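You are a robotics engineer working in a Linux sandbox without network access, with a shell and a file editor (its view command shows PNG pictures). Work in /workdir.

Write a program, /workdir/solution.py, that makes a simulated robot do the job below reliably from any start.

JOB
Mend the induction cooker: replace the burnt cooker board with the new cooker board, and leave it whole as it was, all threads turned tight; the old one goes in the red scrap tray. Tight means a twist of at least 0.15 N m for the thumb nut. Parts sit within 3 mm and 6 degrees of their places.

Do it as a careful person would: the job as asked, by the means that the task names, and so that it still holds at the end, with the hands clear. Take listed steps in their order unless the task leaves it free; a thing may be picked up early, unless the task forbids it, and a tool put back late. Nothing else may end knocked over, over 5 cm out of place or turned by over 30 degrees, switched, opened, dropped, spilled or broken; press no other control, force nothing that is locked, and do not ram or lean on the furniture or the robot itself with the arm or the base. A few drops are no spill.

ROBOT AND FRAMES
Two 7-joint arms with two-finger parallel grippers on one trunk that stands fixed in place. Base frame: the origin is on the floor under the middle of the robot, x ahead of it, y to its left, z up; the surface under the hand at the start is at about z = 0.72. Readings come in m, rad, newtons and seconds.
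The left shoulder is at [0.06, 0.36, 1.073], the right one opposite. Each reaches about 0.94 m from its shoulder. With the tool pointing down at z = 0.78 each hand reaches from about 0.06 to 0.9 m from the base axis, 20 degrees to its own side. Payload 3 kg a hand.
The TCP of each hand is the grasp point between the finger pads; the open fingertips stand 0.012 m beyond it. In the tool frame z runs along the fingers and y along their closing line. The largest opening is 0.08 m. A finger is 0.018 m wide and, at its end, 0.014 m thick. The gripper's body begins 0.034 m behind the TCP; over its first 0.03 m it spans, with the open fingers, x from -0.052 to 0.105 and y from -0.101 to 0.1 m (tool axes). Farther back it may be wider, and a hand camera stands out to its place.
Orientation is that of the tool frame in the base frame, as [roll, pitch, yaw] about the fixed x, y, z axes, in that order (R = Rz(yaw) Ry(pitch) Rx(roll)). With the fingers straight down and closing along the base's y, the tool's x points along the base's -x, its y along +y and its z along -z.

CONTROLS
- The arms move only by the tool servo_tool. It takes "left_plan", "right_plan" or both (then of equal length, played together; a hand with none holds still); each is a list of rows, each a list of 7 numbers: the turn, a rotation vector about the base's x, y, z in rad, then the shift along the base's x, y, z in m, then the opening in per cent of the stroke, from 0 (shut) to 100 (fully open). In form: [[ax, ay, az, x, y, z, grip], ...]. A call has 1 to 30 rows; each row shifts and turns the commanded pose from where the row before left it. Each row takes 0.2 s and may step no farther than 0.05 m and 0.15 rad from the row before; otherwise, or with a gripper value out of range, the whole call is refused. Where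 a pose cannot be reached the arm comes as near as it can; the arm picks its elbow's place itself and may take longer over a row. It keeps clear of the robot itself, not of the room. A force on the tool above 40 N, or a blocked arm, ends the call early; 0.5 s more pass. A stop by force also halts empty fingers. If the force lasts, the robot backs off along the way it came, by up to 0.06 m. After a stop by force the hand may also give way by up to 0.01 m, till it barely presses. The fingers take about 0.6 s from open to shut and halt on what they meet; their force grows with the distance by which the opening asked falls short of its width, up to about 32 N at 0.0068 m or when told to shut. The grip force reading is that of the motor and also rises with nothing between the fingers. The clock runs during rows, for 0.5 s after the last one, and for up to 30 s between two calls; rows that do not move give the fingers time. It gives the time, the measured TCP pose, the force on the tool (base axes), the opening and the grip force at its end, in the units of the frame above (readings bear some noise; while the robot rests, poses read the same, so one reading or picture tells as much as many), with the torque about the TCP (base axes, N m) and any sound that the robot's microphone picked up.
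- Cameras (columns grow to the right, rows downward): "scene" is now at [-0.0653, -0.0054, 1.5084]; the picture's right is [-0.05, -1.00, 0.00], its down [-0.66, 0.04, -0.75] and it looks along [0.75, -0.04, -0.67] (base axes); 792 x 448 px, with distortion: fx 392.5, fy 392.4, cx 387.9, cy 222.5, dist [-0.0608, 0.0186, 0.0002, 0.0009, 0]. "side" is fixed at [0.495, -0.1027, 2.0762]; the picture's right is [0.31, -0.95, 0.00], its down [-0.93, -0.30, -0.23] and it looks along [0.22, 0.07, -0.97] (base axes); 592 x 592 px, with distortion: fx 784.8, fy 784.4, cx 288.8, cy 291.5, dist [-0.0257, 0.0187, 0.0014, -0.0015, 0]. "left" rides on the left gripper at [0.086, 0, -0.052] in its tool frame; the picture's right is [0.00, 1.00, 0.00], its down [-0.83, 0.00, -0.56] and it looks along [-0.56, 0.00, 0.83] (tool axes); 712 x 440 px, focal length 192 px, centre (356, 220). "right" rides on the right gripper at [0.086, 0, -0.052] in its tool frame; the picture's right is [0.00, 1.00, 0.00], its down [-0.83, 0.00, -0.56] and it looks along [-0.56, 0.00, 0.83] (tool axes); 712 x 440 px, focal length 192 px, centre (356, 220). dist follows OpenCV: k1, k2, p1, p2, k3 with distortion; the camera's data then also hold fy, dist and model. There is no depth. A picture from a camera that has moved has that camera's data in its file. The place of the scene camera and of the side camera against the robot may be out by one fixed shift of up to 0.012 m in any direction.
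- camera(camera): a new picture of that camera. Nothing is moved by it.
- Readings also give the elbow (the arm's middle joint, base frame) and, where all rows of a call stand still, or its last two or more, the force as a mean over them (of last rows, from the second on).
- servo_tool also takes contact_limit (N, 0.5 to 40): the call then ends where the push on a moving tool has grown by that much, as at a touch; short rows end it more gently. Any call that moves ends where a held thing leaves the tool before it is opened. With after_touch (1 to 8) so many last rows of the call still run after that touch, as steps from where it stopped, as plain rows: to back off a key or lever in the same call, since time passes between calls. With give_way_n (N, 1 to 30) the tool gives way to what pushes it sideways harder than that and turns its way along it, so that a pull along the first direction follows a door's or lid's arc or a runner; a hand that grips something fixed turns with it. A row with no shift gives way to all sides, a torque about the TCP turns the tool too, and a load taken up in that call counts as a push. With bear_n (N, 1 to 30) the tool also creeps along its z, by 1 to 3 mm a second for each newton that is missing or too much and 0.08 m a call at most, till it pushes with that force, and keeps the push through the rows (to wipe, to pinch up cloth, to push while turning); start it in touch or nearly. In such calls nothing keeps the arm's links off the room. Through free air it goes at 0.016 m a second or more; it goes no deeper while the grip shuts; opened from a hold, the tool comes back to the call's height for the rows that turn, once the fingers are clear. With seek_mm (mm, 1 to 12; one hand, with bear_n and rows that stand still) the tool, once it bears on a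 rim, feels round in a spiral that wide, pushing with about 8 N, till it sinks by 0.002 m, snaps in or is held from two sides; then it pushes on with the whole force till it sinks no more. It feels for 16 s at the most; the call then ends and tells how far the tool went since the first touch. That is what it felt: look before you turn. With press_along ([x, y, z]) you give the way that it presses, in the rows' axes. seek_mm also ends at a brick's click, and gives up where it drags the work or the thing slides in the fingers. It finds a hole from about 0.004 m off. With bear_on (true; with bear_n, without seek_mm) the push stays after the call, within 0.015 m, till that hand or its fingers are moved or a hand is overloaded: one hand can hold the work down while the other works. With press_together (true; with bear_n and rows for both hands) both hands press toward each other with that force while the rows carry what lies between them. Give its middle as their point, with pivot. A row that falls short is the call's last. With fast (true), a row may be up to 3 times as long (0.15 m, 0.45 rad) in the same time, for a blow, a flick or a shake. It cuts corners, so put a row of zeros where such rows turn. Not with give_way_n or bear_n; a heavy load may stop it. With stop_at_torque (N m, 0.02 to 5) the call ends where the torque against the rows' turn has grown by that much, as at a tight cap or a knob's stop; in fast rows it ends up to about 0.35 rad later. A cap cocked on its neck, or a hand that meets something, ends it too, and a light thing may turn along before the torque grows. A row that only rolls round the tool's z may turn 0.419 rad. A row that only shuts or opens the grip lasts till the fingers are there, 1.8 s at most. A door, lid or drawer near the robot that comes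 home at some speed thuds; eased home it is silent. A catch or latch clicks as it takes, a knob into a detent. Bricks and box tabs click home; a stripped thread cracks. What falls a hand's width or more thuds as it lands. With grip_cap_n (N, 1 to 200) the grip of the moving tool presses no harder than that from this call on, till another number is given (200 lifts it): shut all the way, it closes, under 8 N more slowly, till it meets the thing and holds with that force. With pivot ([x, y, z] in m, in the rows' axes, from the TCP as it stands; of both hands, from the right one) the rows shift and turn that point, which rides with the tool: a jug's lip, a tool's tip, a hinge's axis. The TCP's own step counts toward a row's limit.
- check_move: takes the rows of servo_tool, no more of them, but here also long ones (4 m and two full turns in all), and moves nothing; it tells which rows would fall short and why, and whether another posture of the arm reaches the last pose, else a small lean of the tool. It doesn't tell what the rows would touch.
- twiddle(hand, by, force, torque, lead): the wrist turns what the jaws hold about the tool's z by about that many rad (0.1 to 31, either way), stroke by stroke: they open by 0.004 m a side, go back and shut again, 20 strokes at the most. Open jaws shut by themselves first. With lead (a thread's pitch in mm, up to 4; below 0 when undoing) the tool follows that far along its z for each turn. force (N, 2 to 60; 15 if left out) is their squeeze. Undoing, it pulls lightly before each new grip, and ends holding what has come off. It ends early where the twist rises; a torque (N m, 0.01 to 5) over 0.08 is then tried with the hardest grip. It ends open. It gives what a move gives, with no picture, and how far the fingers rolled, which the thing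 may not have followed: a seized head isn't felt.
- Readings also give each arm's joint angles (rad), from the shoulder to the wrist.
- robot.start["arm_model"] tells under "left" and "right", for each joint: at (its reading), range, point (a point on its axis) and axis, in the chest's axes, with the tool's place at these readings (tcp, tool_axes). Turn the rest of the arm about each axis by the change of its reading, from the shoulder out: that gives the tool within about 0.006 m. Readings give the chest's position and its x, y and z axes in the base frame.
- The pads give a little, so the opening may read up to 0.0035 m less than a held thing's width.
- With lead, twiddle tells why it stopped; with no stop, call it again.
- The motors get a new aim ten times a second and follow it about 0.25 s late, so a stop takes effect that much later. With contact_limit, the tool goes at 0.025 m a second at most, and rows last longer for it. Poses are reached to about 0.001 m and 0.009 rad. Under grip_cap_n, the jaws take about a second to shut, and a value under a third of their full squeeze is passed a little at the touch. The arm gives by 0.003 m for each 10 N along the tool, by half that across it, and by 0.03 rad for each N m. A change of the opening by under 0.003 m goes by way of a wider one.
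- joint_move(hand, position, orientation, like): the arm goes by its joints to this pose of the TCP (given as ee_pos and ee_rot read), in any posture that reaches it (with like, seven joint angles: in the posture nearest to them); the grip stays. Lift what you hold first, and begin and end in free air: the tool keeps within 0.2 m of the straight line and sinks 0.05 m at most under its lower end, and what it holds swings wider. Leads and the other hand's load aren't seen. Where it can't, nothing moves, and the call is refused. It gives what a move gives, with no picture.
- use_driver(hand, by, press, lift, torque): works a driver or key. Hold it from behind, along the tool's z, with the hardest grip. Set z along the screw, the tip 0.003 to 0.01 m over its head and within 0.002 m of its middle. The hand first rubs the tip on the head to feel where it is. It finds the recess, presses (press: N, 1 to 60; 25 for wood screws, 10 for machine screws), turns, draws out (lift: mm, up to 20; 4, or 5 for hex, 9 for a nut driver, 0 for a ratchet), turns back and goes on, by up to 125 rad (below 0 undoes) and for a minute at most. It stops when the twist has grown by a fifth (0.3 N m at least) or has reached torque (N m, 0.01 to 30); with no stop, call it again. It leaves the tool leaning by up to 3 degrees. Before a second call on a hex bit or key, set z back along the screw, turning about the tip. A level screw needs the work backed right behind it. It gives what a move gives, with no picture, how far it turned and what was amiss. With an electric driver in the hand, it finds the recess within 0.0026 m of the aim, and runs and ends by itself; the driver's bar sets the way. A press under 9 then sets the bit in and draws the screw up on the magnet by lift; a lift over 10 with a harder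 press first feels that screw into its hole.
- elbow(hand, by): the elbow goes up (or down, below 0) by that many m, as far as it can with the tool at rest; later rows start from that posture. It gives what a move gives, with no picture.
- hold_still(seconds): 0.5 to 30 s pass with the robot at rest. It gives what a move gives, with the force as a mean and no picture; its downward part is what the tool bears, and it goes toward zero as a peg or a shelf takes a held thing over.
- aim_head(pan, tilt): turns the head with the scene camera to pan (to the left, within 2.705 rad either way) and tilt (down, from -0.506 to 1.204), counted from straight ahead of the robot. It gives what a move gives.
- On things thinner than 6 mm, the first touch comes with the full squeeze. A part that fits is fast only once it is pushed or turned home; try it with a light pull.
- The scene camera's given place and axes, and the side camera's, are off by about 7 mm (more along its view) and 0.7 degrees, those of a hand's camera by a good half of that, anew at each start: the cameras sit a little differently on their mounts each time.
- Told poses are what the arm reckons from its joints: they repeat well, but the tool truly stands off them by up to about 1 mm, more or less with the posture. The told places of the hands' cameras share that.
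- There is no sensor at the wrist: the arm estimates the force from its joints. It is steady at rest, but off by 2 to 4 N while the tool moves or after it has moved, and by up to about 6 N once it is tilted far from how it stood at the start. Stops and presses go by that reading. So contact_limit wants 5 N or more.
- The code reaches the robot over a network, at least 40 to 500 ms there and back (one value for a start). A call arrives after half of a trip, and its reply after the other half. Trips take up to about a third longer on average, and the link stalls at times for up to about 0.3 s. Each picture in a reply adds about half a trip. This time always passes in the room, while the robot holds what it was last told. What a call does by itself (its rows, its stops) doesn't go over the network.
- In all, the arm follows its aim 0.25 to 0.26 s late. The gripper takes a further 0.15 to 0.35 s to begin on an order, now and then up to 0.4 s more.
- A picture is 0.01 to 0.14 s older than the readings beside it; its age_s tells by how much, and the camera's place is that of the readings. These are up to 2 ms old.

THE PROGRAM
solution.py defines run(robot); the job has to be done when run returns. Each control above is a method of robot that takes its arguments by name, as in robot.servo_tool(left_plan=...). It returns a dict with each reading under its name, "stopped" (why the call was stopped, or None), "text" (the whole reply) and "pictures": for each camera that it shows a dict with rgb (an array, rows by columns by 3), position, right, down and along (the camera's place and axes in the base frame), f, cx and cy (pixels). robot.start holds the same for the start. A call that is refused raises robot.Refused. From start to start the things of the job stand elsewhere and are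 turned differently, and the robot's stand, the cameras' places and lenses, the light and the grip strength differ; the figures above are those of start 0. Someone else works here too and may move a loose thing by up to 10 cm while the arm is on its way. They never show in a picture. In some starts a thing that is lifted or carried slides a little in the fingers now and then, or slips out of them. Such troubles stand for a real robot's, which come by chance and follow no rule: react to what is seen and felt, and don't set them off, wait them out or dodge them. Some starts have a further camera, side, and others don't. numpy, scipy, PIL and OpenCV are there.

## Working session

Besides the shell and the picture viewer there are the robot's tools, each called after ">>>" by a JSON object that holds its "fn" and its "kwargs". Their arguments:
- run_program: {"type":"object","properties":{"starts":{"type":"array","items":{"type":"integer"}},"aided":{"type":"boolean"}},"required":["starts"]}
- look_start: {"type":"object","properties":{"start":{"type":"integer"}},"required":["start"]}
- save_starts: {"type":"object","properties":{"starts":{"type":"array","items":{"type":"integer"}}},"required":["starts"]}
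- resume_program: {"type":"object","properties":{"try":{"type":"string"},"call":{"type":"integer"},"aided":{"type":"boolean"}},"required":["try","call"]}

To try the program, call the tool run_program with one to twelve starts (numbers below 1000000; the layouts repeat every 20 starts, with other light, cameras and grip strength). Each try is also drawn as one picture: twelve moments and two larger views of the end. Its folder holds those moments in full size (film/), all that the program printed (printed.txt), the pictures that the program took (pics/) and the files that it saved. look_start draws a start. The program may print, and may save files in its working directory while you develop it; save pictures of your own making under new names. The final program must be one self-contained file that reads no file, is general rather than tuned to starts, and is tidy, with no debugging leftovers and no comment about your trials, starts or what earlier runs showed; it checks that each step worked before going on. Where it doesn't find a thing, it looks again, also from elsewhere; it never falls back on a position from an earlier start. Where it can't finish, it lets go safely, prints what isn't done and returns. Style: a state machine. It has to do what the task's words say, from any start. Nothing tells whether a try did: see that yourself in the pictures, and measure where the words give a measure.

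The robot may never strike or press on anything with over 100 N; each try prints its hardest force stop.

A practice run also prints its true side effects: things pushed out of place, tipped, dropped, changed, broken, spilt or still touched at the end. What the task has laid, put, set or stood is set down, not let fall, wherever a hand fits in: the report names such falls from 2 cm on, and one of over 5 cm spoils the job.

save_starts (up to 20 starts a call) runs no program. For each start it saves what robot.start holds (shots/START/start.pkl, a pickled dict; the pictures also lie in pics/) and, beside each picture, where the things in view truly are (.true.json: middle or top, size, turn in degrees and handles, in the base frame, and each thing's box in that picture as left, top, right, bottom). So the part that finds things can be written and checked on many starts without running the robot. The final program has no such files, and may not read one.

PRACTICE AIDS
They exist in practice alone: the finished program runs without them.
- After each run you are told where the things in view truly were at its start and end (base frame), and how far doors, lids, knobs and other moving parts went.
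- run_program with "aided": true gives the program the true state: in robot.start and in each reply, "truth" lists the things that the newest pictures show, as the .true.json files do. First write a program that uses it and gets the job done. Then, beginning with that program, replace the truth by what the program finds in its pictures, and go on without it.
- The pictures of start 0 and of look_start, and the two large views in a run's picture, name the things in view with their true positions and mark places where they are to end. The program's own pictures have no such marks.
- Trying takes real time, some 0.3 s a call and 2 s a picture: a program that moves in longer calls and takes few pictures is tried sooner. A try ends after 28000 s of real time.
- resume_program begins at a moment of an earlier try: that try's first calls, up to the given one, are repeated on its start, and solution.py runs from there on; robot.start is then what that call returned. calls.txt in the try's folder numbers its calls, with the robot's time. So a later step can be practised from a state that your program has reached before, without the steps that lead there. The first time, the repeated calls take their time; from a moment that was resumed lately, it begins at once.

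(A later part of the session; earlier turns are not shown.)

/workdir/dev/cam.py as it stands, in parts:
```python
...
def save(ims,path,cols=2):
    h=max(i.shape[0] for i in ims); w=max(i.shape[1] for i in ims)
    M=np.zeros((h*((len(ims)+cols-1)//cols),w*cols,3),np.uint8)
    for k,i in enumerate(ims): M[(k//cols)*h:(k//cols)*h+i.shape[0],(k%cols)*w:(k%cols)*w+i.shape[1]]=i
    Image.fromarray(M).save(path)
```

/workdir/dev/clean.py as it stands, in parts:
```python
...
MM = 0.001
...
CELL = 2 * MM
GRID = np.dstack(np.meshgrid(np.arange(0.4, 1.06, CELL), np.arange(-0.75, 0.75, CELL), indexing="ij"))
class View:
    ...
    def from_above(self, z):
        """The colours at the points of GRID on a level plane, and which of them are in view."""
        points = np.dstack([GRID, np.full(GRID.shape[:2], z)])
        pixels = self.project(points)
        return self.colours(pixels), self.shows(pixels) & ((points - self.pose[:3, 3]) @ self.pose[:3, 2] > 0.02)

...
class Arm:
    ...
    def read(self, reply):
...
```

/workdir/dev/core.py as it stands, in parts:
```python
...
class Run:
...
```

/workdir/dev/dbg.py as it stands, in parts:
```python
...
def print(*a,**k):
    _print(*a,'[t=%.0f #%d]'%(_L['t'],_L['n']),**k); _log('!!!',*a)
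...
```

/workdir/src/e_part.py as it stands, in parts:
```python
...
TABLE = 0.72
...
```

```bash
cd /workdir && cat src/a_geometry.py src/b_shape.py src/c_parts.py src/d_vision.py
```

```text
import math
from collections import Counter
from contextlib import suppress
from enum import Enum
from functools import cached_property

import cv2
import numpy as np
from scipy import ndimage
from scipy.spatial.transform import Rotation

MM = 0.001
UP = np.array([0.0, 0.0, 1.0])
FINGERS_DOWN = np.diag([-1.0, 1.0, -1.0])


# ---------------------------------------------------------------- geometry

def rotation(vector):
    return cv2.Rodrigues(np.asarray(vector, float))[0]


def rotation_vector(matrix):
    return Rotation.from_matrix(matrix).as_rotvec()


def wrap(angle):
    return (angle + math.pi) % math.tau - math.pi


def frame(axes, origin):
    pose = np.eye(4)
    pose[:3, :3], pose[:3, 3] = axes, origin
    return pose


def level(x, y, z, yaw=0.0):
    return frame(rotation(UP * yaw), (x, y, z))


def nudged(pose, step):
    """The pose after a shift (first three numbers) and a turn about its own origin (last three)."""
    return frame(rotation(step[3:6]) @ pose[:3, :3], pose[:3, 3] + step[:3])


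def turned(vector):
    return frame(rotation(vector), (0, 0, 0))


def inverse(pose):
    return frame(pose[:3, :3].T, -pose[:3, :3].T @ pose[:3, 3])


def carry(pose, points):
    return np.asarray(points, float) @ pose[:3, :3].T + pose[:3, 3]


def heading(pose):
    return math.atan2(pose[1, 0] - pose[0, 1], pose[0, 0] + pose[1, 1])


def tilt(pose):
    return math.acos(np.clip(pose[2, 2], -1, 1))


def raised(pose, height):
    return level(0, 0, height) @ pose


def pose_of(aim):
    """The tool pose of an aim: x, y, z, a yaw that is not wrapped, and a lean about x and y."""
    return frame(rotation((aim[4], aim[5], 0)) @ rotation(UP * aim[3]) @ FINGERS_DOWN, aim[:3])


def aim_of(pose, near_yaw):
    axis = np.cross(-UP, pose[:3, 2])
    lean = axis / np.sinc(math.asin(min(1.0, np.linalg.norm(axis))) / math.pi)
    yaw = heading(rotation(-lean) @ pose[:3, :3] @ FINGERS_DOWN)
    return np.r_[pose[:3, 3], near_yaw + wrap(yaw - near_yaw), lean[:2]]


def gap(a, b):
    """Distance between two points, seen from above."""
    return math.hypot(a[0] - b[0], a[1] - b[1])


# ------------------------------------------------------------- part shapes

ANY = np.zeros(3)  # the two sides differ, in whatever way
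BRIGHT = np.array([0.33, 0.34, 0.33])
DARK = -BRIGHT
YELLOW = np.array([0.5, 0.5, -1.0])
GREEN = np.array([-0.6, 1.0, -0.4])
RED = np.array([1.0, -0.6, -0.4])
COPPER = np.array([1.0, 0.0, -1.0])
BROWN = np.array([-0.5, 0.9, -1.0])


def excess(difference, colour):
    """How much of each edge's colour there is in a difference of pixels."""
    return np.where(colour.any(-1), (difference * colour).sum(-1), 0.6 * np.linalg.norm(difference, axis=-1))


class Shape:
    """The edges by which a part is recognised and the blocks that it is made of.

    Sizes are given in mm. An edge's colour is what its inner side has more of.
    """

    def __init__(self):
        self.edges = np.zeros((0, 15))
        self.boxes, self.cylinders = [], []

    def add(self, points, along, outward, colour, drop=0.0):
        """Edge points; where the face below them is in view, the edge lies `drop` lower."""
        points = np.asarray(points, float) * MM
        columns = (points, points - UP * drop * MM, along, outward, colour)
        self.edges = np.vstack([self.edges, np.hstack([np.broadcast_to(c, points.shape) for c in columns])])

    def line(self, start, end, outward, colour, drop=0.0, step=4.0):
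        start, span = np.array(start, float), np.subtract(end, start)
        length = np.linalg.norm(span)
        count = max(1, round(length / step))
        self.add(start + np.outer(np.arange(count) + 0.5, span / count), span / length, outward, colour, drop)

    def circle(self, x, y, z, radius, colour, drop=0.0, step=4.0, arc=(0, 360), hole=False):
        count = max(2, round(radius * math.radians(arc[1] - arc[0]) / step))
        angles = np.radians(arc[0] + (np.arange(count) + 0.5) * (arc[1] - arc[0]) / count)
        radial = np.column_stack([np.cos(angles), np.sin(angles), np.zeros(count)])
        self.add((x, y, z) + radius * radial, np.cross(UP, radial), -radial if hole else radial, colour, drop)

    def rectangle(self, xs, ys, z, colour, drop=0.0, step=4.0, corner=1.0):
        for x, y, sign in zip(xs, ys, (-1, 1)):
            self.line((x, ys[0] + corner, z), (x, ys[1] - corner, z), (sign, 0, 0), colour, drop, step)
            self.line((xs[0] + corner, y, z), (xs[1] - corner, y, z), (0, sign, 0), colour, drop, step)

    def box(self, xs, ys, zs):
        self.boxes.append(np.array([xs, ys, zs], float).T * MM)

    def cylinder(self, x, y, radius, zs):
        self.cylinders.append(np.array([x, y, radius, *zs], float) * MM)

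    def include(self, other, offset):
        """Takes in another shape that stands `offset` metres from this one's origin."""
        self.edges = np.vstack([self.edges, other.edges + np.r_[offset, offset, np.zeros(9)]])
        self.boxes += [box + offset for box in other.boxes]
        self.cylinders += [cylinder + np.r_[offset[:2], 0, offset[2], offset[2]] for cylinder in other.cylinders]

    @cached_property
    def tops(self):
        """Points all over the tops of the blocks."""
        def spaced(low, high):
            return np.linspace(low, high, 2 + int((high - low) / (3 * MM)))

        points = [(x, y, high[2]) for low, high in self.boxes
                  for x in spaced(low[0], high[0]) for y in spaced(low[1], high[1])]
        points += [(x + ring * math.cos(angle), y + ring * math.sin(angle), top)
                   for x, y, radius, _, top in self.cylinders
                   for ring in spaced(MM, radius) for angle in spaced(0, math.tau * ring) / ring]
        return np.array(points)

    def hides(self, points, eye):
        """Which of the points, in the part's frame, are behind one of its blocks."""
        ray = eye - points
        ray = np.where(np.abs(ray) < 1e-9, 1e-9, ray)
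        nearest = 1.5 * MM / np.linalg.norm(ray, axis=1)
        hidden = np.zeros(len(points), bool)
        for box in self.boxes:
            spans = (box[:, None] - points) / ray
            hidden |= np.maximum(spans.min(0).max(1), nearest) < np.minimum(spans.max(0).min(1), 1.0)
        for x, y, radius, *zs in self.cylinders:
            spans = (np.array(zs)[:, None] - points[:, 2]) / ray[:, 2]
            enter, leave = np.maximum(spans.min(0), nearest), np.minimum(spans.max(0), 1.0)
            offset, flat = (x, y) - points[:, :2], ray[:, :2]
            closest = np.clip((offset * flat).sum(1) / (flat * flat).sum(1), enter, leave)
            hidden |= (enter < leave) & (np.linalg.norm(offset - closest[:, None] * flat, axis=1) < radius)
        return hidden


# All parts have x away from the robot and z up when they are in their places.
STUDS = np.array([(63.2, -79, 0), (-82.1, 0, 0), (63.2, 79, 0)]) * MM
NUT_SEATS = STUDS + UP * 44 * MM
COIL_SEAT = np.array([12, 0, 38]) * MM
BOARD_SEAT = np.array([70, 0, 10]) * MM
COOKER_HALF = np.array([135, 120]) * MM
FRONT_WALL = np.array([-133.5, 0, 0]) * MM


def cooker_shape():
    shape = Shape()
    shape.rectangle((-135.3, 135.3), (-120.3, 120.3), 30, BRIGHT, step=8, corner=20)
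    shape.rectangle((-132.2, 132.2), (-117.1, 117.1), 30, DARK, step=8, corner=17)
    for sign in (-1, 1):
        shape.box(sorted((sign * 132.6, sign * 134.6)), (-110, 110), (0, 29.5))
        shape.box((-125, 125), sorted((sign * 117.6, sign * 119.6)), (0, 29.5))
    shape.circle(-45.1, 60.1, 25.6, 40, DARK, drop=18.6, step=5)  # fan
    shape.circle(-45.1, 60.1, 25.1, 11.1, BRIGHT)
    shape.cylinder(-45.1, 60.1, 39, (7, 24.5))
    for y in -36.1 - 7.01 * np.arange(10):  # vent slots
        for sign in (-1, 1):
            shape.line((-45.1 + 25 * sign, y - 1, 7.1), (-45.1 + 25 * sign, y + 1, 7.1), (sign, 0, 0), DARK)
            shape.line((-66, y + 1.45 * sign, 7.1), (-24, y + 1.45 * sign, 7.1), (0, sign, 0), DARK, step=20)
    shape.rectangle((-126, -104.4), (-94.9, 94.9), 15.5, YELLOW, step=7)  # control strip
    shape.rectangle((-122.9, -109.5), (-18, 18), 21.3, DARK, drop=5.8)
    shape.box((-122.4, -110), (-17.5, 17.5), (15, 20.8))
    shape.box((-125.5, -105), (-94.5, 94.5), (7, 15))
    for x, y, _ in STUDS / MM:
        shape.cylinder(x, y, 7, (0, 38))
        shape.cylinder(x, y, 2.5, (38, 51))
    return shape


def coil_shape():
    shape = Shape()
    shape.circle(0, 0, 7.2, 72.8, COPPER, step=8)
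    shape.circle(0, 0, 4, 76.9, DARK, drop=2.7, step=8)
    for angle in np.radians(range(30, 360, 60)):  # spokes
        along, across = rotation(UP * angle).T[:2]
        for sign in (-1, 1):
            start = sign * 1.7 * across + 8.7 * UP
            shape.line(start + 24 * along, start + 68 * along, sign * across, -COPPER, drop=1.5, step=6)
    for x, y, _ in (STUDS - COIL_SEAT) / MM:  # lugs
        angle = math.atan2(y, x)
        along, across = rotation(UP * angle).T[:2]
        shape.circle(x, y, 6.2, 11, DARK, drop=5.3, step=2, arc=math.degrees(angle) + np.array([-120, 120]))
        shape.cylinder(x, y, 10.4, (1.5, 5.7))
        for sign in (-1, 1):
            start = sign * 8.6 * across + 6.2 * UP
            shape.line(start + 78 * along, start + 86 * along, sign * across, DARK, drop=5.3, step=3)
    for y in (-35, 35):  # ends of the leads
        shape.cylinder(99, y, 4, (1, 4))
    for radius, top in ((76, 3.5), (72, 6.7), (13, 21)):
        shape.cylinder(0, 0, radius, (1.8, top))
    return shape


def nut_shape():
    shape = Shape()
    for z, radius in ((14.9, 11.3), (5.6, 11.3), (0.2, 7.3)):
        shape.circle(0, 0, z, radius, ANY, step=2.5)
    for z in (15, 0):
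        shape.circle(0, 0, z, 3.0, DARK, step=1)
    shape.cylinder(0, 0, 10.8, (6, 14.6))
    shape.cylinder(0, 0, 6.8, (0.4, 6))
    return shape


def board_shape(colour):
    shape = Shape()
    shape.rectangle((-50.3, 50.3), (-65.4, 65.4), 1.7, colour, corner=2)
    for x, y in ((22, -56.2), (-41.1, 56.2)):
        shape.circle(x, y, 1.7, 2.7, colour, step=2, hole=True)
    for x in 4.78 * np.arange(-4, 5):  # fins of the heat sink
        for sign in (-1, 1):
            shape.line((x + 1.1 * sign, -24, 24.2), (x + 1.1 * sign, 24, 24.2), (sign, 0, 0), BRIGHT, step=24)
            shape.line((x - 0.5, 25.4 * sign, 24.2), (x + 0.5, 25.4 * sign, 24.2), (0, sign, 0), BRIGHT)
    shape.box((-20, 20), (-26, 26), (0, 23.7))
    for xs, ys, top, tint in (((-31.2, -5.3), (-58.6, -45.9), 17.7, COPPER), ((10.6, 38.7), (43.1, 56.9), 22.5, DARK)):
        shape.rectangle(xs, ys, top, tint, drop=top - 1.7, step=3)  # block capacitors
        shape.box(np.add(xs, (0.5, -0.5)), np.add(ys, (0.5, -0.5)), (0, top - 0.5))
    for x, y, radius, top in ((41, -35, 3, 28), (41, 35, 3, 28), (-12, 51, 11, 9), (-40, -37, 4, 12), (-40, -48, 4, 12)):
        shape.cylinder(x, y, radius, (0, top))
    return shape


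def tray_shape():
    shape = Shape()
    shape.rectangle((-80, 80), (-100, 100), 22, RED, corner=15)
    for sign in (-1, 1):
        shape.box(sorted((sign * 77, sign * 79)), (-90, 90), (0, 21))
        shape.box((-70, 70), sorted((sign * 97, sign * 99)), (0, 21))
    return shape


def whole_shape():
    """The cooker with its coil and nuts in place."""
    shape = cooker_shape()
    shape.include(coil_shape(), COIL_SEAT)
    for seat in NUT_SEATS:
        shape.include(nut_shape(), seat)
    return shape


def hand_blocks(opening):
    """Corners of the convex blocks that cover the gripper, in the tool frame."""
    blocks = [[(x, y, z) for x in (-50, 25) for y in (-100, 100) for z in (-60, -37)]]
    for sign in (-1, 1):
        inner = opening / 2 / MM
        blocks.append([(x, sign * (inner + y), z) for x in (-8.5, 8.5) for y in (0.5, 14) for z in (-6, 10)])
        blocks.append([(x, sign * (inner + y), z) for x in (-9, 10)
                       for y, z in ((9, -5), (14, -5), (16, -38), (31, -38), (31, -27))])
    return [np.array(block) * MM for block in blocks]


def hand_meets(points, width, opening):
    """Whether the hand, coming along its z and closing to the width, runs into points in its frame."""
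    x, y, z = points.T / MM
    fingers = (np.abs(x) < 10.5) & (np.abs(y) > width / 2 / MM)
    fingers &= z < np.interp(np.abs(y) - opening / 2 / MM, (15.5, 16, 32, 33), (13, -4, -26, -1000))
    return np.any(fingers | (x > -53) & (x < 106) & (np.abs(y) < 102) & (z < -33))


# ------------------------------------------------------------------ vision

CELL = 2 * MM
GRID = np.dstack(np.meshgrid(np.arange(0.4, 1.06, CELL), np.arange(-0.75, 0.75, CELL), indexing="ij"))


class View:
    """A picture with the pose of its camera and, for a hand camera, of the tool."""

    def __init__(self, picture, mount=np.eye(4), camera_in_tool=None, opening=0.0):
        axes = np.column_stack([picture[name] for name in ("right", "down", "along")])
        self.told = frame(Rotation.from_matrix(axes).as_matrix(), picture["position"])
        self.pose = self.told @ mount
        self.focal = np.array([picture["f"], picture.get("fy", picture["f"])], float)
        self.centre = np.array([picture["cx"], picture["cy"]], float)
        rgb = np.asarray(picture["rgb"], np.float32)
        if any(picture.get("dist", ())):
            lens = np.column_stack([np.diag([*self.focal, 0])[:, :2], [*self.centre, 1]])
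            rgb = cv2.undistort(rgb, lens, np.array(picture["dist"], float))
        self.rgb = cv2.GaussianBlur(rgb, (0, 0), 0.6)
        self.clear = np.zeros(rgb.shape[:2], np.uint8)
        self.clear[4:-4, 4:-4] = 1
        self.opening = opening
        self.tool = None if camera_in_tool is None else self.told @ inverse(camera_in_tool)
        if self.tool is not None:
            for corners in hand_blocks(opening):
                outline = cv2.convexHull(np.int32(self.project(carry(self.tool, corners))))
                cv2.fillConvexPoly(self.clear, outline, 0)
                cv2.polylines(self.clear, [outline], True, 0, 5)

    def pixels(self, local):
        return self.centre + self.focal * local[..., :2] / np.maximum(local[..., 2:], 0.005)

    def project(self, points):
        return self.pixels(carry(inverse(self.pose), points))

    def colours(self, pixels, image=None):
        """Interpolated values at a two-dimensional array of pixel places."""
        image = self.rgb if image is None else image
        return cv2.remap(image, np.float32(pixels), None, cv2.INTER_LINEAR)

    def shows(self, pixels):
        limit = np.array(self.clear.shape[::-1]) - 1
        index = np.clip(np.rint(pixels), 0, limit).astype(int)
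        return self.clear[index[..., 1], index[..., 0]] > 0

    def from_above(self, z):
        """The colours at the points of GRID on a level plane, and which of them are in view."""
        points = np.dstack([GRID, np.full(GRID.shape[:2], z)])
        pixels = self.project(points)
        return self.colours(pixels), self.shows(pixels) & ((points - self.pose[:3, 3]) @ self.pose[:3, 2] > 0.02)

    def cells(self, has_colour, z):
        """Which points of GRID, on a level plane, are seen in a colour."""
        colours, shown = self.from_above(z)
        mask = np.uint8(has_colour(*np.moveaxis(colours + 4.0, 2, 0)) & shown)
        return cv2.morphologyEx(mask, cv2.MORPH_CLOSE, np.ones((3, 3), np.uint8))

    def patches(self, has_colour, z):
        """The middles of the patches of a colour on a level plane, the largest first."""
        mask = cv2.morphologyEx(self.cells(has_colour, z), cv2.MORPH_CLOSE, np.ones((9, 9), np.uint8))
        _, _, sizes, middles = cv2.connectedComponentsWithStats(mask)
        areas = sizes[:, cv2.CC_STAT_AREA] * CELL ** 2
        return [GRID[0, 0] + CELL * middles[i, ::-1] for i in np.argsort(-areas) if i and areas[i] > 0.001]

    def share_of(self, has_colour, points):
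        return has_colour(*(self.colours(self.project(points)[None])[0] + 4.0).T).mean()

    def edges(self, shape, pose, others=()):
        """The visible edge points of a part, with their pixels, outward normals and colours."""
        eye = carry(inverse(pose), self.pose[:3, 3])
        top, foot, along, outward, colour = np.split(shape.edges, 5, axis=1)
        points = np.where(((eye - top) * outward).sum(1, keepdims=True) > 0, foot, top)
        world = carry(pose, points)
        pixels = self.project(world)
        tangent = self.project(carry(pose, points + 0.2 * MM * along)) - pixels
        normal = tangent[:, ::-1] * (1, -1) / (np.linalg.norm(tangent, axis=1, keepdims=True) + 1e-9)
        aside = self.project(carry(pose, points + 0.2 * MM * outward)) - pixels
        normal *= np.sign((normal * aside).sum(1, keepdims=True))
        seen = ~shape.hides(points, eye) & ((world - self.pose[:3, 3]) @ self.pose[:3, 2] > 0.015)
        seen &= self.shows(pixels)
        for other, other_pose in others:
            back = inverse(other_pose)
            seen &= ~other.hides(carry(back, world), carry(back, self.pose[:3, 3]))
        return points[seen], pixels[seen], normal[seen], colour[seen]

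    def match(self, shape, pose, reach, others=()):
        """Where each visible edge point is found along its normal, within `reach` pixels."""
        points, pixels, normal, colour = self.edges(shape, pose, others)
        if not len(points):
            return points, pixels, normal, np.zeros(0)
        steps = np.arange(-reach - 1.5, reach + 1.6, 0.5)
        profile = self.colours(pixels[:, None] + steps[:, None] * normal[:, None])
        slope = excess(profile[:, :-4] - profile[:, 4:], colour[:, None])
        contrast = (slope / (profile[:, 2:-2].mean(2) + 25.0))[:, 1:-1]
        before, middle, after = slope[:, :-2], slope[:, 1:-1], slope[:, 2:]
        offsets = steps[3:-3]
        merit = np.sqrt(np.clip(contrast, 0, 0.6)) * np.exp(-0.5 * (offsets / reach) ** 2)
        best = np.argmax(merit * (middle >= before) * (middle > after), axis=1)
        pick = np.arange(len(best)), best
        bend = np.minimum(before[pick] - 2 * middle[pick] + after[pick], -1e-6)
        offset = offsets[best] + 0.25 * np.clip((before[pick] - after[pick]) / bend, -1, 1)
        is_peak = (middle[pick] >= before[pick]) & (middle[pick] > after[pick])
        weight = is_peak * np.clip((contrast[pick] - 0.03) / 0.12, 0, 1)
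        return points, pixels + offset[:, None] * normal, normal, weight


def adjust(place, spread, reaches):
    """Finds the parameters for which shapes agree best with the edges in their views.

    place(parameters) lists (view, camera pose, shape, part pose, other parts);
    spread is how far each parameter may be from zero. Returns the parameters and, for
    each entry, how many edge points were in view and how many of them agree.
    """
    spread = np.asarray(spread, float)
    free = np.flatnonzero(spread)
    values = np.zeros(len(spread))

    def misses(trial):
        return np.concatenate([((view.pixels(carry(inverse(camera) @ pose, points)) - found) * normal).sum(1)
                               for (view, camera, _, pose, _), (points, found, normal, _)
                               in zip(place(trial), matches)])

    for reach in reaches:
        matches = []
        for view, camera, shape, pose, others in place(values):
            view.pose = camera
            matches.append(view.match(shape, pose, reach, others))
        strength = np.concatenate([match[3] for match in matches])
        miss = misses(values)
        slopes = np.column_stack([(misses(values + 1e-5 * row) - miss) / 1e-5 for row in np.eye(len(values))[free]])
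        step = np.zeros(len(free))
        for _ in range(6):
            weight = strength / (1 + ((miss + slopes @ step) / (0.3 * reach)) ** 2) ** 1.5
            system = slopes.T @ (slopes * weight[:, None]) + np.diag(spread[free] ** -2)
            step = -np.linalg.solve(system, slopes.T @ (weight * miss) + values[free] / spread[free] ** 2)
        values[free] += step
    agree = strength * (np.abs(misses(values)) < 0.9)
    ends = np.cumsum([len(match[3]) for match in matches])[:-1]
    return values, np.array([(len(part), part.sum()) for part in np.split(agree, ends)])


def refine(views, shape, pose, spread, others=(), reaches=(5, 4, 3, 2, 2, 1.5)):
    """The pose of a part near the given one, and the share of its edges that bear it out."""
    def place(step):
        return [(view, view.pose, shape, nudged(pose, step), others) for view in views]

    step, counts = adjust(place, spread, reaches)
    seen, agree = counts.sum(0)
    return nudged(pose, step), agree / max(seen, 0.15 * len(shape.edges) * len(views))


def square(radius, step):
    """Level shifts that fill a square."""
    line = np.arange(-round(radius / step), round(radius / step) + 1) * step
    return np.array([(x, y, 0.0) for x in line for y in line])


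def search(views, shape, poses, shifts, step, others=()):
    """Each pose with the shift that puts most contrast on its edges, the best poses first.

    `step` is how far the best of these may still be from the truth.
    """
    scores = np.zeros((len(poses), len(shifts)))
    for view in views:
        scale = view.focal[0] * step / np.linalg.norm(poses[0][:3, 3] + shifts.mean(0) - view.pose[:3, 3])
        soft = cv2.GaussianBlur(view.rgb, (0, 0), max(0.5, 0.5 * scale))
        for score, pose in zip(scores, poses):
            points, _, normal, colour = view.edges(shape, pose, others)
            if len(points) > 0.1 * len(shape.edges):
                pixels = view.project(carry(pose, points) + shifts[:, None])
                inner, outer = (view.colours(pixels + side * max(1.0, scale) * normal, soft) for side in (-1, 1))
                contrast = excess(inner - outer, colour) / ((inner + outer).mean(2) / 2 + 25.0)
                score += (np.clip(contrast, -0.1, 0.3) * view.shows(pixels)).mean(1)
    return [level(*shifts[scores[i].argmax()]) @ poses[i] for i in np.argsort(-scores.max(1))]
```

```bash
cd /workdir && grep -n "=====\|!!!" runs/014_start3/dbg.txt | cut -c1-170; ls runs/014_start3 | head -20; cat dev/core.py
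```

```text
1:   0.0 #0 ===== SURVEY cooker | LOS LOS LOS LOS LOS LOS LOS LOS drawn 0
24:  47.6 #28 ===== FIND tray | LOO LOS LOS MOU MOU MOU MOU MOU drawn 0
28:  49.8 #30 ===== FIND new board | LOO LOO LOS MOU MOU MOU MOU MOU drawn 0
40:  68.8 #40 ===== DRAW_NEAR cooker | LOO LOO LOO MOU MOU MOU MOU MOU drawn 0
54:  91.2 #50 ===== UNSCREW right thumb nut | LOO LOO LOO MOU MOU MOU MOU MOU drawn 72
148: 201.8 #107 ===== UNSCREW front thumb nut | LOO LOO LOO MOU MOU LOO MOU MOU drawn 72
242: 311.5 #164 ===== UNSCREW left thumb nut | LOO LOO LOO MOU MOU LOO LOO MOU drawn 72
340: 421.4 #223 ===== LIFT_OUT coil | LOO LOO LOO MOU MOU LOO LOO LOO drawn 72
343: 423.2 #225 !!! While trying to lift out the coil: there is no room to lay the coil down
350: 423.2 #225 ===== LIFT_OUT coil | LOO LOO LOO MOU MOU LOO LOO LOO drawn 72
352: 423.2 #226 !!! While trying to lift out the coil: there is no room to lay the coil down
359: 423.2 #226 ===== LIFT_OUT coil | LOO LOO LOO MOU MOU LOO LOO LOO drawn 72
361: 423.2 #227 !!! While trying to lift out the coil: there is no room to lay the coil down
368: 423.2 #227 ===== LIFT_OUT coil | LOO LOO LOO MOU MOU LOO LOO LOO drawn 72
401: 454.6 #246 ===== SCRAP burnt board | LOO LOO LOO MOU LOO LOO LOO LOO drawn 72
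439: 492.2 #271 ===== SEAT new board | LOO LOO LOO SCR LOO LOO LOO LOO drawn 72
450: 501.6 #278 !!! While trying to put the new board in its seat: there is no room to lay the new board down
457: 501.6 #278 ===== SEAT new board | LOO LOO LOO SCR LOO LOO LOO LOO drawn 72
467: 508.9 #284 !!! While trying to put the new board in its seat: there is no room to lay the new board down
474: 508.9 #284 ===== SEAT new board | LOO LOO LOO SCR LOO LOO LOO LOO drawn 72
484: 516.1 #290 !!! While trying to put the new board in its seat: there is no room to lay the new board down
491: 516.1 #290 ===== SEAT new board | LOO LOO LOO SCR LOO LOO LOO LOO drawn 72
501: 523.3 #296 !!! While trying to put the new board in its seat: there is no room to lay the new board down
508: 523.3 #296 ===== SEAT new board | LOO LOO LOO SCR LOO LOO LOO LOO drawn 72
518: 530.9 #302 !!! While trying to put the new board in its seat: there is no room to lay the new board down
525: 530.9 #302 ===== SEAT new board | LOO LOO LOO SCR LOO LOO LOO LOO drawn 72
535: 538.0 #308 !!! While trying to put the new board in its seat: there is no room to lay the new board down
542: 538.0 #308 ===== SEAT new board | LOO LOO LOO SCR LOO LOO LOO LOO drawn 72
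552: 545.2 #314 !!! While trying to put the new board in its seat: there is no room to lay the new board down
559: 545.2 #314 ===== SEAT new board | LOO LOO LOO SCR LOO LOO LOO LOO drawn 72
569: 552.4 #320 !!! While trying to put the new board in its seat: there is no room to lay the new board down
576: 552.4 #320 ===== PUT_BACK cooker | LOO LOO LOO SCR LOO LOO LOO LOO drawn 72
590: 572.9 #330 ===== DRAW_NEAR cooker | LOO LOO LOO SCR LOO LOO LOO LOO drawn 1
604: 591.3 #340 ===== PUT_BACK cooker | LOO LOO LOO SCR LOO LOO LOO LOO drawn 70
618: 609.5 #350 ===== DRAW_NEAR cooker | LOO LOO LOO SCR LOO LOO LOO LOO drawn 0
632: 628.0 #360 ===== PUT_BACK cooker | LOO LOO LOO SCR LOO LOO LOO LOO drawn 69
646: 646.3 #370 ===== DRAW_NEAR cooker | LOO LOO LOO SCR LOO LOO LOO LOO drawn -0
660: 664.6 #380 ===== PUT_BACK cooker | LOO LOO LOO SCR LOO LOO LOO LOO drawn 67
674: 683.6 #390 ===== DRAW_NEAR cooker | LOO LOO LOO SCR LOO LOO LOO LOO drawn 2
681: 689.6 #394 !!! While trying to draw the cooker within reach: the hand met something on its way down
690: 692.9 #396 ===== DRAW_NEAR cooker | LOO LOO LOO SCR LOO LOO LOO LOO drawn 2
704: 712.5 #406 ===== PUT_BACK cooker | LOO LOO LOO SCR LOO LOO LOO LOO drawn 68
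718: 730.5 #416 ===== DRAW_NEAR cooker | LOO LOO LOO SCR LOO LOO LOO LOO drawn -3
725: 736.8 #420 !!! While trying to draw the cooker within reach: the hand met something on its way down
734: 740.1 #422 ===== DRAW_NEAR cooker | LOO LOO LOO SCR LOO LOO LOO LOO drawn -3
748: 760.1 #432 ===== PUT_BACK cooker | LOO LOO LOO SCR LOO LOO LOO LOO drawn 70
762: 778.8 #442 ===== None | LOO LOO LOO SCR LOO LOO LOO LOO drawn 1
770: 781.9 #443 !!! Not done: draw the cooker within reach; put the new board in its seat; put the coil in its seat; set the left thumb nut on its thread; turn the left t
calls.txt
dbg.txt
film
film.png
pics
printed.txt
solution.py
views.pkl
import pickle, json, sys, glob, os
sys.path.insert(0,'/workdir/dev')
for f in sorted(glob.glob('/workdir/src/*.py')): exec(open(f).read())
from PIL import Image
import cam as C
np.set_printoptions(linewidth=200,suppress=True)
K=frame(Rotation.from_matrix(np.array([[0,1,0],[-0.8269,0,-0.5624],[-0.5624,0,0.8269]]).T).as_matrix(),(0.0865,0,-0.0517))
def overlay(view,items,k=2,crop=None,reach=2):
    im=cv2.resize(np.uint8(np.clip(view.rgb*1.2,0,255)),None,fx=k,fy=k,interpolation=cv2.INTER_CUBIC)
    cs,_=cv2.findContours(cv2.resize(view.clear,None,fx=k,fy=k,interpolation=cv2.INTER_NEAREST),cv2.RETR_LIST,cv2.CHAIN_APPROX_NONE); cv2.drawContours(im,cs,-1,(255,255,0),1)
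    for i,(shape,pose) in enumerate(items):
        pts,found,normal,w=view.match(shape,pose,reach,items[:i]+items[i+1:])
        px=view.project(carry(pose,pts)); e=((px-found)*normal).sum(1)
        for p,ee,ww in zip(px,e,w):
            col=(0,255,0) if abs(ee)<0.7 and ww>.3 else (255,0,255) if ww>.3 else (255,0,0)
            cv2.circle(im,tuple(np.int32(((p+.5)*k-.5)*16)),16,col,-1,cv2.LINE_AA,4)
    if crop: im=im[int(crop[1]*k):int(crop[3]*k),int(crop[0]*k):int(crop[2]*k)]
    return im
def logs(s,run='011'): return pickle.load(open(f'/workdir/runs/{run}_start{s}/log.pkl','rb'))
def tr(L,name):
    for e in L[::-1]:
        for t in e['truth']:
            if t['name']==name: return t
def ps(P): return '(%.1f %.1f %.1f | yaw %.2f tilt %.2f)'%(*(P[:3,3]*1e3),math.degrees(heading(P)),math.degrees(tilt(P)))
class Run:
    def __init__(s,name):
        s.d='/workdir/runs/'+name; s.recs=pickle.load(open(s.d+'/views.pkl','rb'))
        calls=[int(l.split()[0]) for l in open(s.d+'/calls.txt') if l[0].isdigit() and 'camera' in l]
        files=[f for f in sorted(glob.glob(s.d+'/pics/*.png'),key=lambda f:int(os.path.basename(f).split('_')[0])) if not os.path.basename(f).startswith('000')]
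        s.files=dict(zip(calls,files))
    def pic(s,n):
        f=s.files[n]; p=json.load(open(f[:-4]+'.json')); p['rgb']=np.array(Image.open(f).convert('RGB')); return p
    def view(s,n):
        r=min(s.recs,key=lambda r:(s.files[r['n']][-8:]!=s.files[n][-8:],abs(r['n']-n)))
        return View(s.pic(n),r['mount'],HAND_CAMERA,r['w'])
    def rec(s,n,part): return [r for r in s.recs if r['n']==n and r['part']==part][-1]
```

View /workdir/runs/014_start3/film.png

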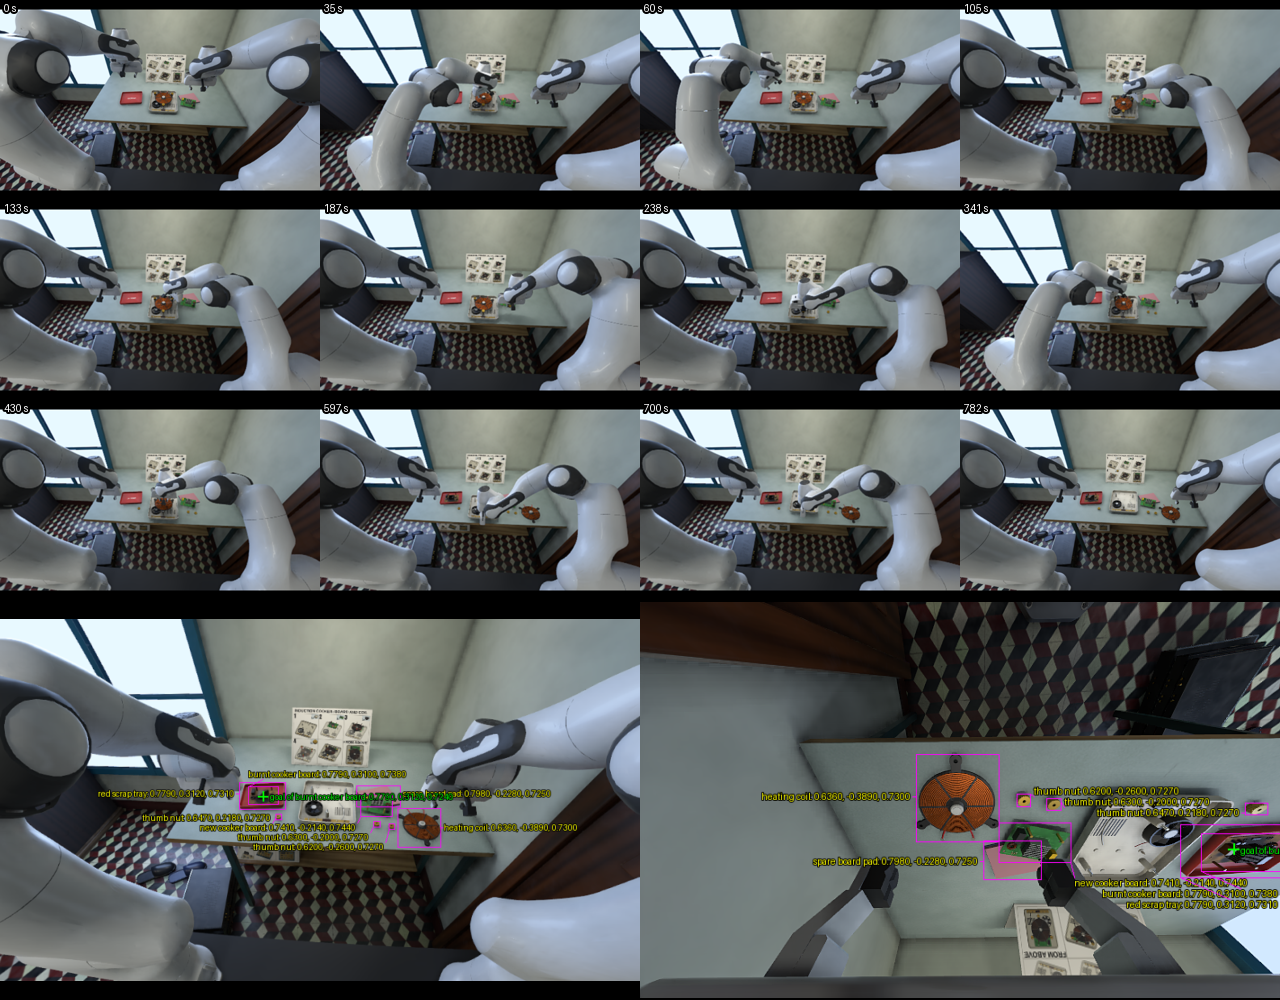

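```bash
cd /workdir && sed -n '24,40p;340,352p;439,457p;674,692p' runs/014_start3/dbg.txt | cut -c1-190
cat > /tmp/b.py <<'E'
exec(open('/workdir/dev/core.py').read())
R=Run('014_start3')
out=[]
for n,side in ((225,1),(273,-1)):
    ns=[k for k in R.files if abs(k-n)<7]; print(ns,[R.files[k][-9:] for k in ns])
E
python /tmp/b.py
```

```text
  47.6 #28 ===== FIND tray | LOO LOS LOS MOU MOU MOU MOU MOU drawn 0
  47.6 #28 > locate left tray
  49.8 #29    . l 7 [760.2, 280.4, 890.5] F [-1.3, 0.6, 0.0] Tz -0.13 w 0.08
  49.8 #30   see tray True (778.8 311.8 719.8 y6.6 t0.1) 1.00/0.72 [30] true(779 312 720 y6 t0)
  49.8 #30 ===== FIND new board | LOO LOO LOS MOU MOU MOU MOU MOU drawn 0
  49.8 #30 > locate left new board
  51.3 #31    . l 1 [760.1, 280.2, 890.2] F [-0.1, 0.1, -0.1] Tz -0.11 w 0.08
  51.3 #32   see new board False None 0.00/0.72 [32] 
  55.0 #33    . l 12 [760.4, 280.1, 890.0] F [-1.5, 0.1, 0.8] Tz -0.21 w 0.08
  55.0 #34   see new board False None 0.00/0.50 [32, 34] 
  60.5 #35    . l 20 [760.9, 280.1, 890.3] F [-1.2, -0.8, -0.5] Tz -0.14 w 0.08
  60.5 #36   see new board False None 0.00/0.50 [] 
  62.8 #37    . l 8 [519.7, 380.0, 959.5] F [1.1, -0.3, -1.0] Tz -0.14 w 0.08
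  64.8 #38    . r 7 [759.4, -279.4, 890.3] F [-1.4, -1.8, 1.8] Tz 0.0 w 0.08
  64.8 #39   see new board True (741.5 -212.9 729.7 y165.3 t0.2) 0.93/0.72 [39] true(741 -214 730 y165 t0)
  68.8 #40    . r 7 [520.7, -379.5, 960.4] F [-1.8, 0.2, 2.0] Tz -0.02 w 0.08
  68.8 #40 ===== DRAW_NEAR cooker | LOO LOO LOO MOU MOU MOU MOU MOU drawn 0
 421.4 #223 ===== LIFT_OUT coil | LOO LOO LOO MOU MOU LOO LOO LOO drawn 72
 423.2 #224    . l 6 [519.8, 379.4, 959.8] F [-1.5, 0.6, 0.2] Tz -0.18 w 0.08
 423.2 #225 > free_spot left coil
 423.2 #225 !!! While trying to lift out the coil: there is no room to lay the coil down
 423.2 #225 > let_go right
 423.2 #225 > let_go left
 423.2 #225 > let_go right
 423.2 #225 > let_go left
 423.2 #225 > let_go right
 423.2 #225 > let_go left
 423.2 #225 ===== LIFT_OUT coil | LOO LOO LOO MOU MOU LOO LOO LOO drawn 72
 423.2 #226 > free_spot left coil
 423.2 #226 !!! While trying to lift out the coil: there is no room to lay the coil down
 492.2 #271 ===== SEAT new board | LOO LOO LOO SCR LOO LOO LOO LOO drawn 72
 494.7 #272    . l 8 [519.5, 380.3, 959.2] F [-0.7, 0.2, 0.7] Tz -0.27 w 0.0796
 494.7 #272 > locate right cooker
 497.4 #273    . r 11 [671.8, 9.3, 839.9] F [-0.6, -0.7, 1.7] Tz 0.05 w 0.0796
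 497.4 #274   see cooker True (672.8 8.5 720.0 y-0.9 t0.0) 0.93/0.50 [274] true(673 8 720 y-1 t0)
 497.4 #274 > locate right new board
 499.3 #275    . r 6 [740.9, -211.8, 840.2] F [0.0, 0.6, 1.8] Tz -0.02 w 0.0796
 499.3 #276   see new board True (741.3 -214.2 730.1 y165.2 t0.2) 0.91/0.50 [276] true(741 -214 730 y165 t0)
 499.3 #276 > grip_for right new board
 501.6 #277    . r 8 [519.0, -380.1, 959.7] F [0.4, 0.2, 0.6] Tz -0.07 w 0.0796
 501.6 #278 > free_spot right new board
 501.6 #278 !!! While trying to put the new board in its seat: there is no room to lay the new board down
 501.6 #278 > let_go right
 501.6 #278 > let_go left
 501.6 #278 > let_go right
 501.6 #278 > let_go left
 501.6 #278 > let_go right
 501.6 #278 > let_go left
 501.6 #278 ===== SEAT new board | LOO LOO LOO SCR LOO LOO LOO LOO drawn 72
 683.6 #390 ===== DRAW_NEAR cooker | LOO LOO LOO SCR LOO LOO LOO LOO drawn 2
 683.6 #390 > locate right cooker
 684.4 #391    . r 1 [740.1, 2.1, 836.8] F [-0.9, 0.1, 1.8] Tz -0.03 w 0.08
 684.4 #392   see cooker True (742.9 2.3 720.0 y-2.2 t0.0) 0.94/0.50 [392] true(743 2 720 y-2 t0)
 684.4 #392 > slide_cooker right
 687.5 #393    . r 12 [607.1, 7.9, 771.3] F [-0.2, -0.2, 2.3] Tz -0.1 w 0.0184
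 689.6 #394    . r 7 [607.2, 6.8, 754.1] F [-1.0, -1.1, 3.7] Tz -0.02 w 0.0184 stopped in row 7 (right hand): the force on the tool changed by as much as was asked; the commanded pose now li
 689.6 #394 !!! While trying to draw the cooker within reach: the hand met something on its way down
 689.6 #394 > let_go right
 690.6 #395    . r 1 [607.2, 6.8, 754.2] F [-1.3, -0.8, 3.2] Tz -0.01 w 0.0262
 692.9 #396    . r 9 [606.9, 7.1, 839.2] F [1.0, 0.3, 1.2] Tz -0.23 w 0.0262
 692.9 #396 > let_go left
 692.9 #396 > let_go right
 692.9 #396 > let_go left
 692.9 #396 > let_go right
 692.9 #396 > let_go left
 692.9 #396 ===== DRAW_NEAR cooker | LOO LOO LOO SCR LOO LOO LOO LOO drawn 2
 692.9 #396 > locate right cooker
 695.2 #397    . r 8 [742.3, 2.7, 839.7] F [-0.9, 0.4, 1.5] Tz 0.04 w 0.08
[223, 225, 226, 227, 228, 230] ['_left.png', '_left.png', '_left.png', '_left.png', 'right.png', 'right.png']
[269, 271, 274, 276, 278] ['_left.png', '_left.png', 'right.png', 'right.png', 'right.png']
```

```bash
cd /workdir && cat > /tmp/b.py <<'E'
exec(open('/workdir/dev/core.py').read())
R=Run('014_start3')
rows=[]
for n,side in ((225,1),(278,-1)):
    view=R.view(n); own=np.linalg.norm(GRID-(0.7,0.35*side),axis=2)<0.25
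    ims=[]; bare=np.ones(GRID.shape[:2],bool)
    for z in (TABLE,TABLE+25*MM):
        colours,shown=view.from_above(z)
        c=cv2.GaussianBlur(colours,(0,0),1.0)+4
        r=np.log(c/np.median(c[shown&own],axis=0))
        b=shown&(np.ptp(r,axis=2)<0.3)&(r.mean(2)>-0.75); bare&=b
        if z==TABLE: top=np.uint8(np.clip(colours,0,255))
    im=top.copy(); im[~bare]=im[~bare]//2+np.uint8([100,0,0])
    rows.append(np.hstack([top[::-1,::-1],im[::-1,::-1]]))
    d=CELL*cv2.distanceTransform(np.uint8(bare),cv2.DIST_L2,5); ok=np.linalg.norm(GRID-(0.06,0.36*side),axis=2)<0.755
    print(d[ok].max(),GRID[ok][d[ok].argmax()])
Image.fromarray(np.vstack(rows)).save('/tmp/b.png')
E
python /tmp/b.py
```

```text
0.11430079 [0.622 0.502]
0.18079391 [ 0.652 -0.75 ]
```

View /tmp/b.png

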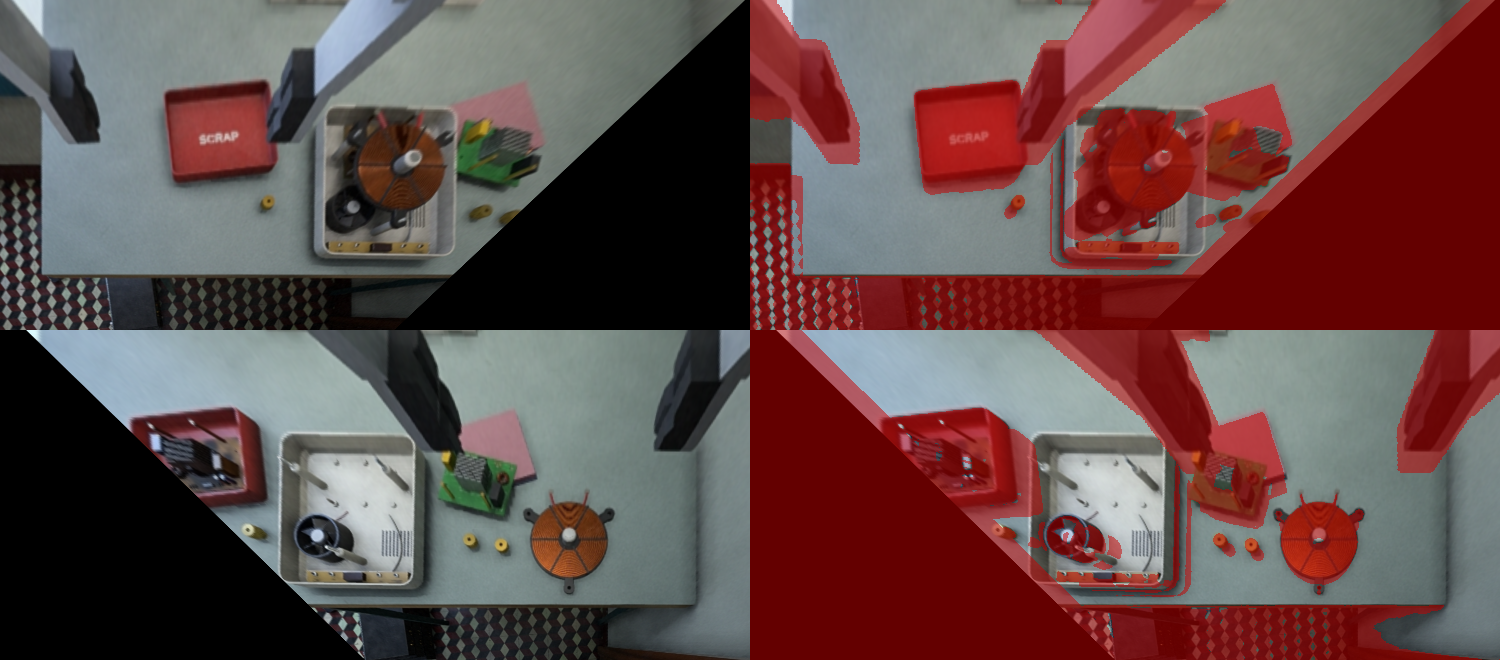

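```bash
cd /workdir && for s in 4 13 5; do echo "--- $s"; grep -B16 -A3 "does not lie in" runs/014_start$s/dbg.txt | cut -c1-150 | grep -v let_go; done
```

```text
--- 4
 818.0 #353 > locate left left thumb nut
 821.9 #354    . l 6 [645.5, 218.5, 839.9] F [2.1, -1.2, -1.6] Tz -0.09 w 0.0795
 821.9 #355   see left thumb nut True (645.7 220.4 720.0 y0.2 t0.0) 0.95/0.50 [355] true(646 220 720 y61 t0)
 821.9 #355 > grip_for left left thumb nut
 821.9 #355 < grip_for (645.7 220.4 736.5 y0.0 t180.0) 0.0210 0.0350
 821.9 #355 > pick left left thumb nut
 824.9 #356    . l 6 [645.9, 218.0, 763.0] F [0.3, -0.9, 0.8] Tz -0.04 w 0.0356
 824.9 #357   see left thumb nut True (645.8 220.5 720.0 y0.2 t0.0) 0.89/0.50 [357] true(646 220 720 y61 t0)
 827.7 #358    . l 1 [645.3, 221.8, 758.9] F [0.5, -1.2, 1.0] Tz -0.01 w 0.0356
 830.3 #359    . l 8 [645.6, 221.5, 737.2] F [0.7, -1.3, -1.3] Tz 0.04 w 0.0356
 832.0 #360    . l 1 [645.5, 221.6, 737.0] F [1.3, -1.7, -2.0] Tz -0.04 w 0.0208
 834.6 #361    . l 8 [645.0, 221.7, 751.9] F [0.5, 0.0, -1.0] Tz -0.12 w 0.0208
 834.6 #362   see left thumb nut True (645.8 221.0 734.9 y0.1 t0.0) 0.54/0.50 [362] true(645 222 735 y60 t0)
 839.2 #363    . l 14 [736.2, 85.1, 801.1] F [1.3, -1.7, -0.6] Tz 0.04 w 0.0208
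 839.2 #363 > line_up left
 839.2 #364   see left thumb nut False (737.6 85.2 784.3 y57.6 t0.0) 0.49/0.50 [364] true(736 86 784 y117 t0)
 839.2 #364 !!! While trying to set the left thumb nut on its thread: the left thumb nut does not lie in the fingers as it should
 841.2 #365    . l 1 [736.3, 85.4, 801.2] F [2.0, -1.6, -0.3] Tz 0.02 w 0.0208
--- 13
 988.1 #514 > locate right right thumb nut
 990.7 #515    . r 6 [643.2, -204.3, 840.5] F [0.0, 1.1, 3.3] Tz -0.05 w 0.08
 990.7 #516   see right thumb nut True (642.3 -204.3 720.1 y0.0 t0.0) 0.90/0.50 [516] true(644 -205 720 y-53 t0)
 990.7 #516 > grip_for right right thumb nut
 990.7 #516 < grip_for (642.3 -204.3 736.6 y0.0 t180.0) 0.0210 0.0350
 990.7 #516 > pick right right thumb nut
 993.0 #517    . r 6 [643.1, -205.0, 763.3] F [-0.4, 1.2, 2.2] Tz 0.05 w 0.0349
 993.0 #518   see right thumb nut True (642.4 -204.0 720.0 y0.0 t0.0) 0.90/0.50 [518] true(644 -205 720 y-53 t0)
 994.5 #519    . r 1 [642.9, -203.4, 757.7] F [-0.4, 1.1, 1.8] Tz 0.0 w 0.0349
 996.9 #520    . r 8 [643.5, -202.8, 736.5] F [-0.9, 1.1, 2.5] Tz -0.02 w 0.0349
 998.2 #521    . r 1 [643.4, -202.8, 736.4] F [-0.1, 0.3, 2.2] Tz 0.05 w 0.0206
1000.5 #522    . r 8 [643.0, -202.9, 751.5] F [0.8, 0.2, 0.8] Tz 0.08 w 0.0206
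1000.5 #523   see right thumb nut False (641.4 -204.5 735.9 y-0.1 t0.0) 0.42/0.50 [523] true(644 -204 735 y-54 t0)
1007.1 #524    . r 27 [735.9, -68.9, 802.4] F [-1.0, -0.5, 1.3] Tz 0.03 w 0.0206
1007.1 #524 > line_up right
1007.1 #525   see right thumb nut False (736.0 -67.9 786.7 y172.1 t0.0) 0.42/0.50 [525] true(736 -70 786 y118 t0)
1007.1 #525 !!! While trying to set the right thumb nut on its thread: the right thumb nut does not lie in the fingers as it should
1008.4 #526    . r 1 [735.9, -68.8, 802.6] F [-0.8, -0.2, 1.9] Tz 0.05 w 0.0206
1008.4 #526 > comes_free
--- 5
 983.3 #581   see right thumb nut True (643.7 -201.3 720.0 y0.1 t0.0) 0.90/0.50 [581] true(643 -203 720 y-39 t0)
 984.2 #582    . r 1 [643.9, -202.4, 759.1] F [-1.4, -0.8, -0.3] Tz 0.07 w 0.035
 986.4 #583    . r 8 [643.7, -202.5, 736.0] F [-0.9, -1.0, -0.6] Tz 0.05 w 0.035
 987.6 #584    . r 1 [643.8, -202.5, 736.0] F [-1.1, -1.0, -0.6] Tz 0.09 w 0.0213
 989.8 #585    . r 8 [643.7, -203.1, 751.4] F [-1.0, -0.4, -2.0] Tz -0.06 w 0.0213
 989.8 #586   see right thumb nut False (643.5 -201.0 734.9 y0.1 t0.0) 0.45/0.50 [586] true(643 -204 735 y-39 t0)
 995.9 #587    . r 27 [733.8, -64.3, 800.2] F [-1.5, -0.2, -1.7] Tz 0.07 w 0.0213
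 995.9 #587 > line_up right
 995.9 #588   see right thumb nut True (733.2 -64.3 783.7 y172.7 t0.0) 0.52/0.50 [588] true(734 -65 784 y133 t0)
 995.9 #588   see cooker True (668.6 12.5 720.4 y0.5 t0.1) 0.87/0.50 [588] true(670 11 720 y0 t0)
 997.0 #589    . r 1 [733.1, -65.5, 801.2] F [-1.4, -0.3, -1.7] Tz -0.09 w 0.0213
 998.1 #590    . r 3 [733.3, -65.4, 792.4] F [-1.3, -0.4, -0.7] Tz 0.17 w 0.0213
 998.1 #591   see right thumb nut True (733.0 -65.7 776.3 y172.7 t0.0) 0.53/0.50 [591] true(734 -66 776 y133 t0)
 998.1 #591   see cooker True (668.8 12.1 720.5 y0.5 t0.0) 0.89/0.50 [591] true(670 11 720 y0 t0)
 999.1 #592    . r 1 [732.5, -66.9, 791.6] F [-0.7, -0.7, -1.0] Tz 0.12 w 0.0213
 999.1 #593   see right thumb nut False (732.2 -66.8 775.2 y172.6 t0.0) 0.45/0.50 [593] true(733 -67 775 y133 t0)
 999.1 #593 !!! While trying to set the right thumb nut on its thread: the right thumb nut does not lie in the fingers as it should
1000.1 #594    . r 1 [732.4, -66.8, 791.4] F [-0.7, -0.9, -1.0] Tz 0.07 w 0.0213
1000.1 #594 > comes_free
```

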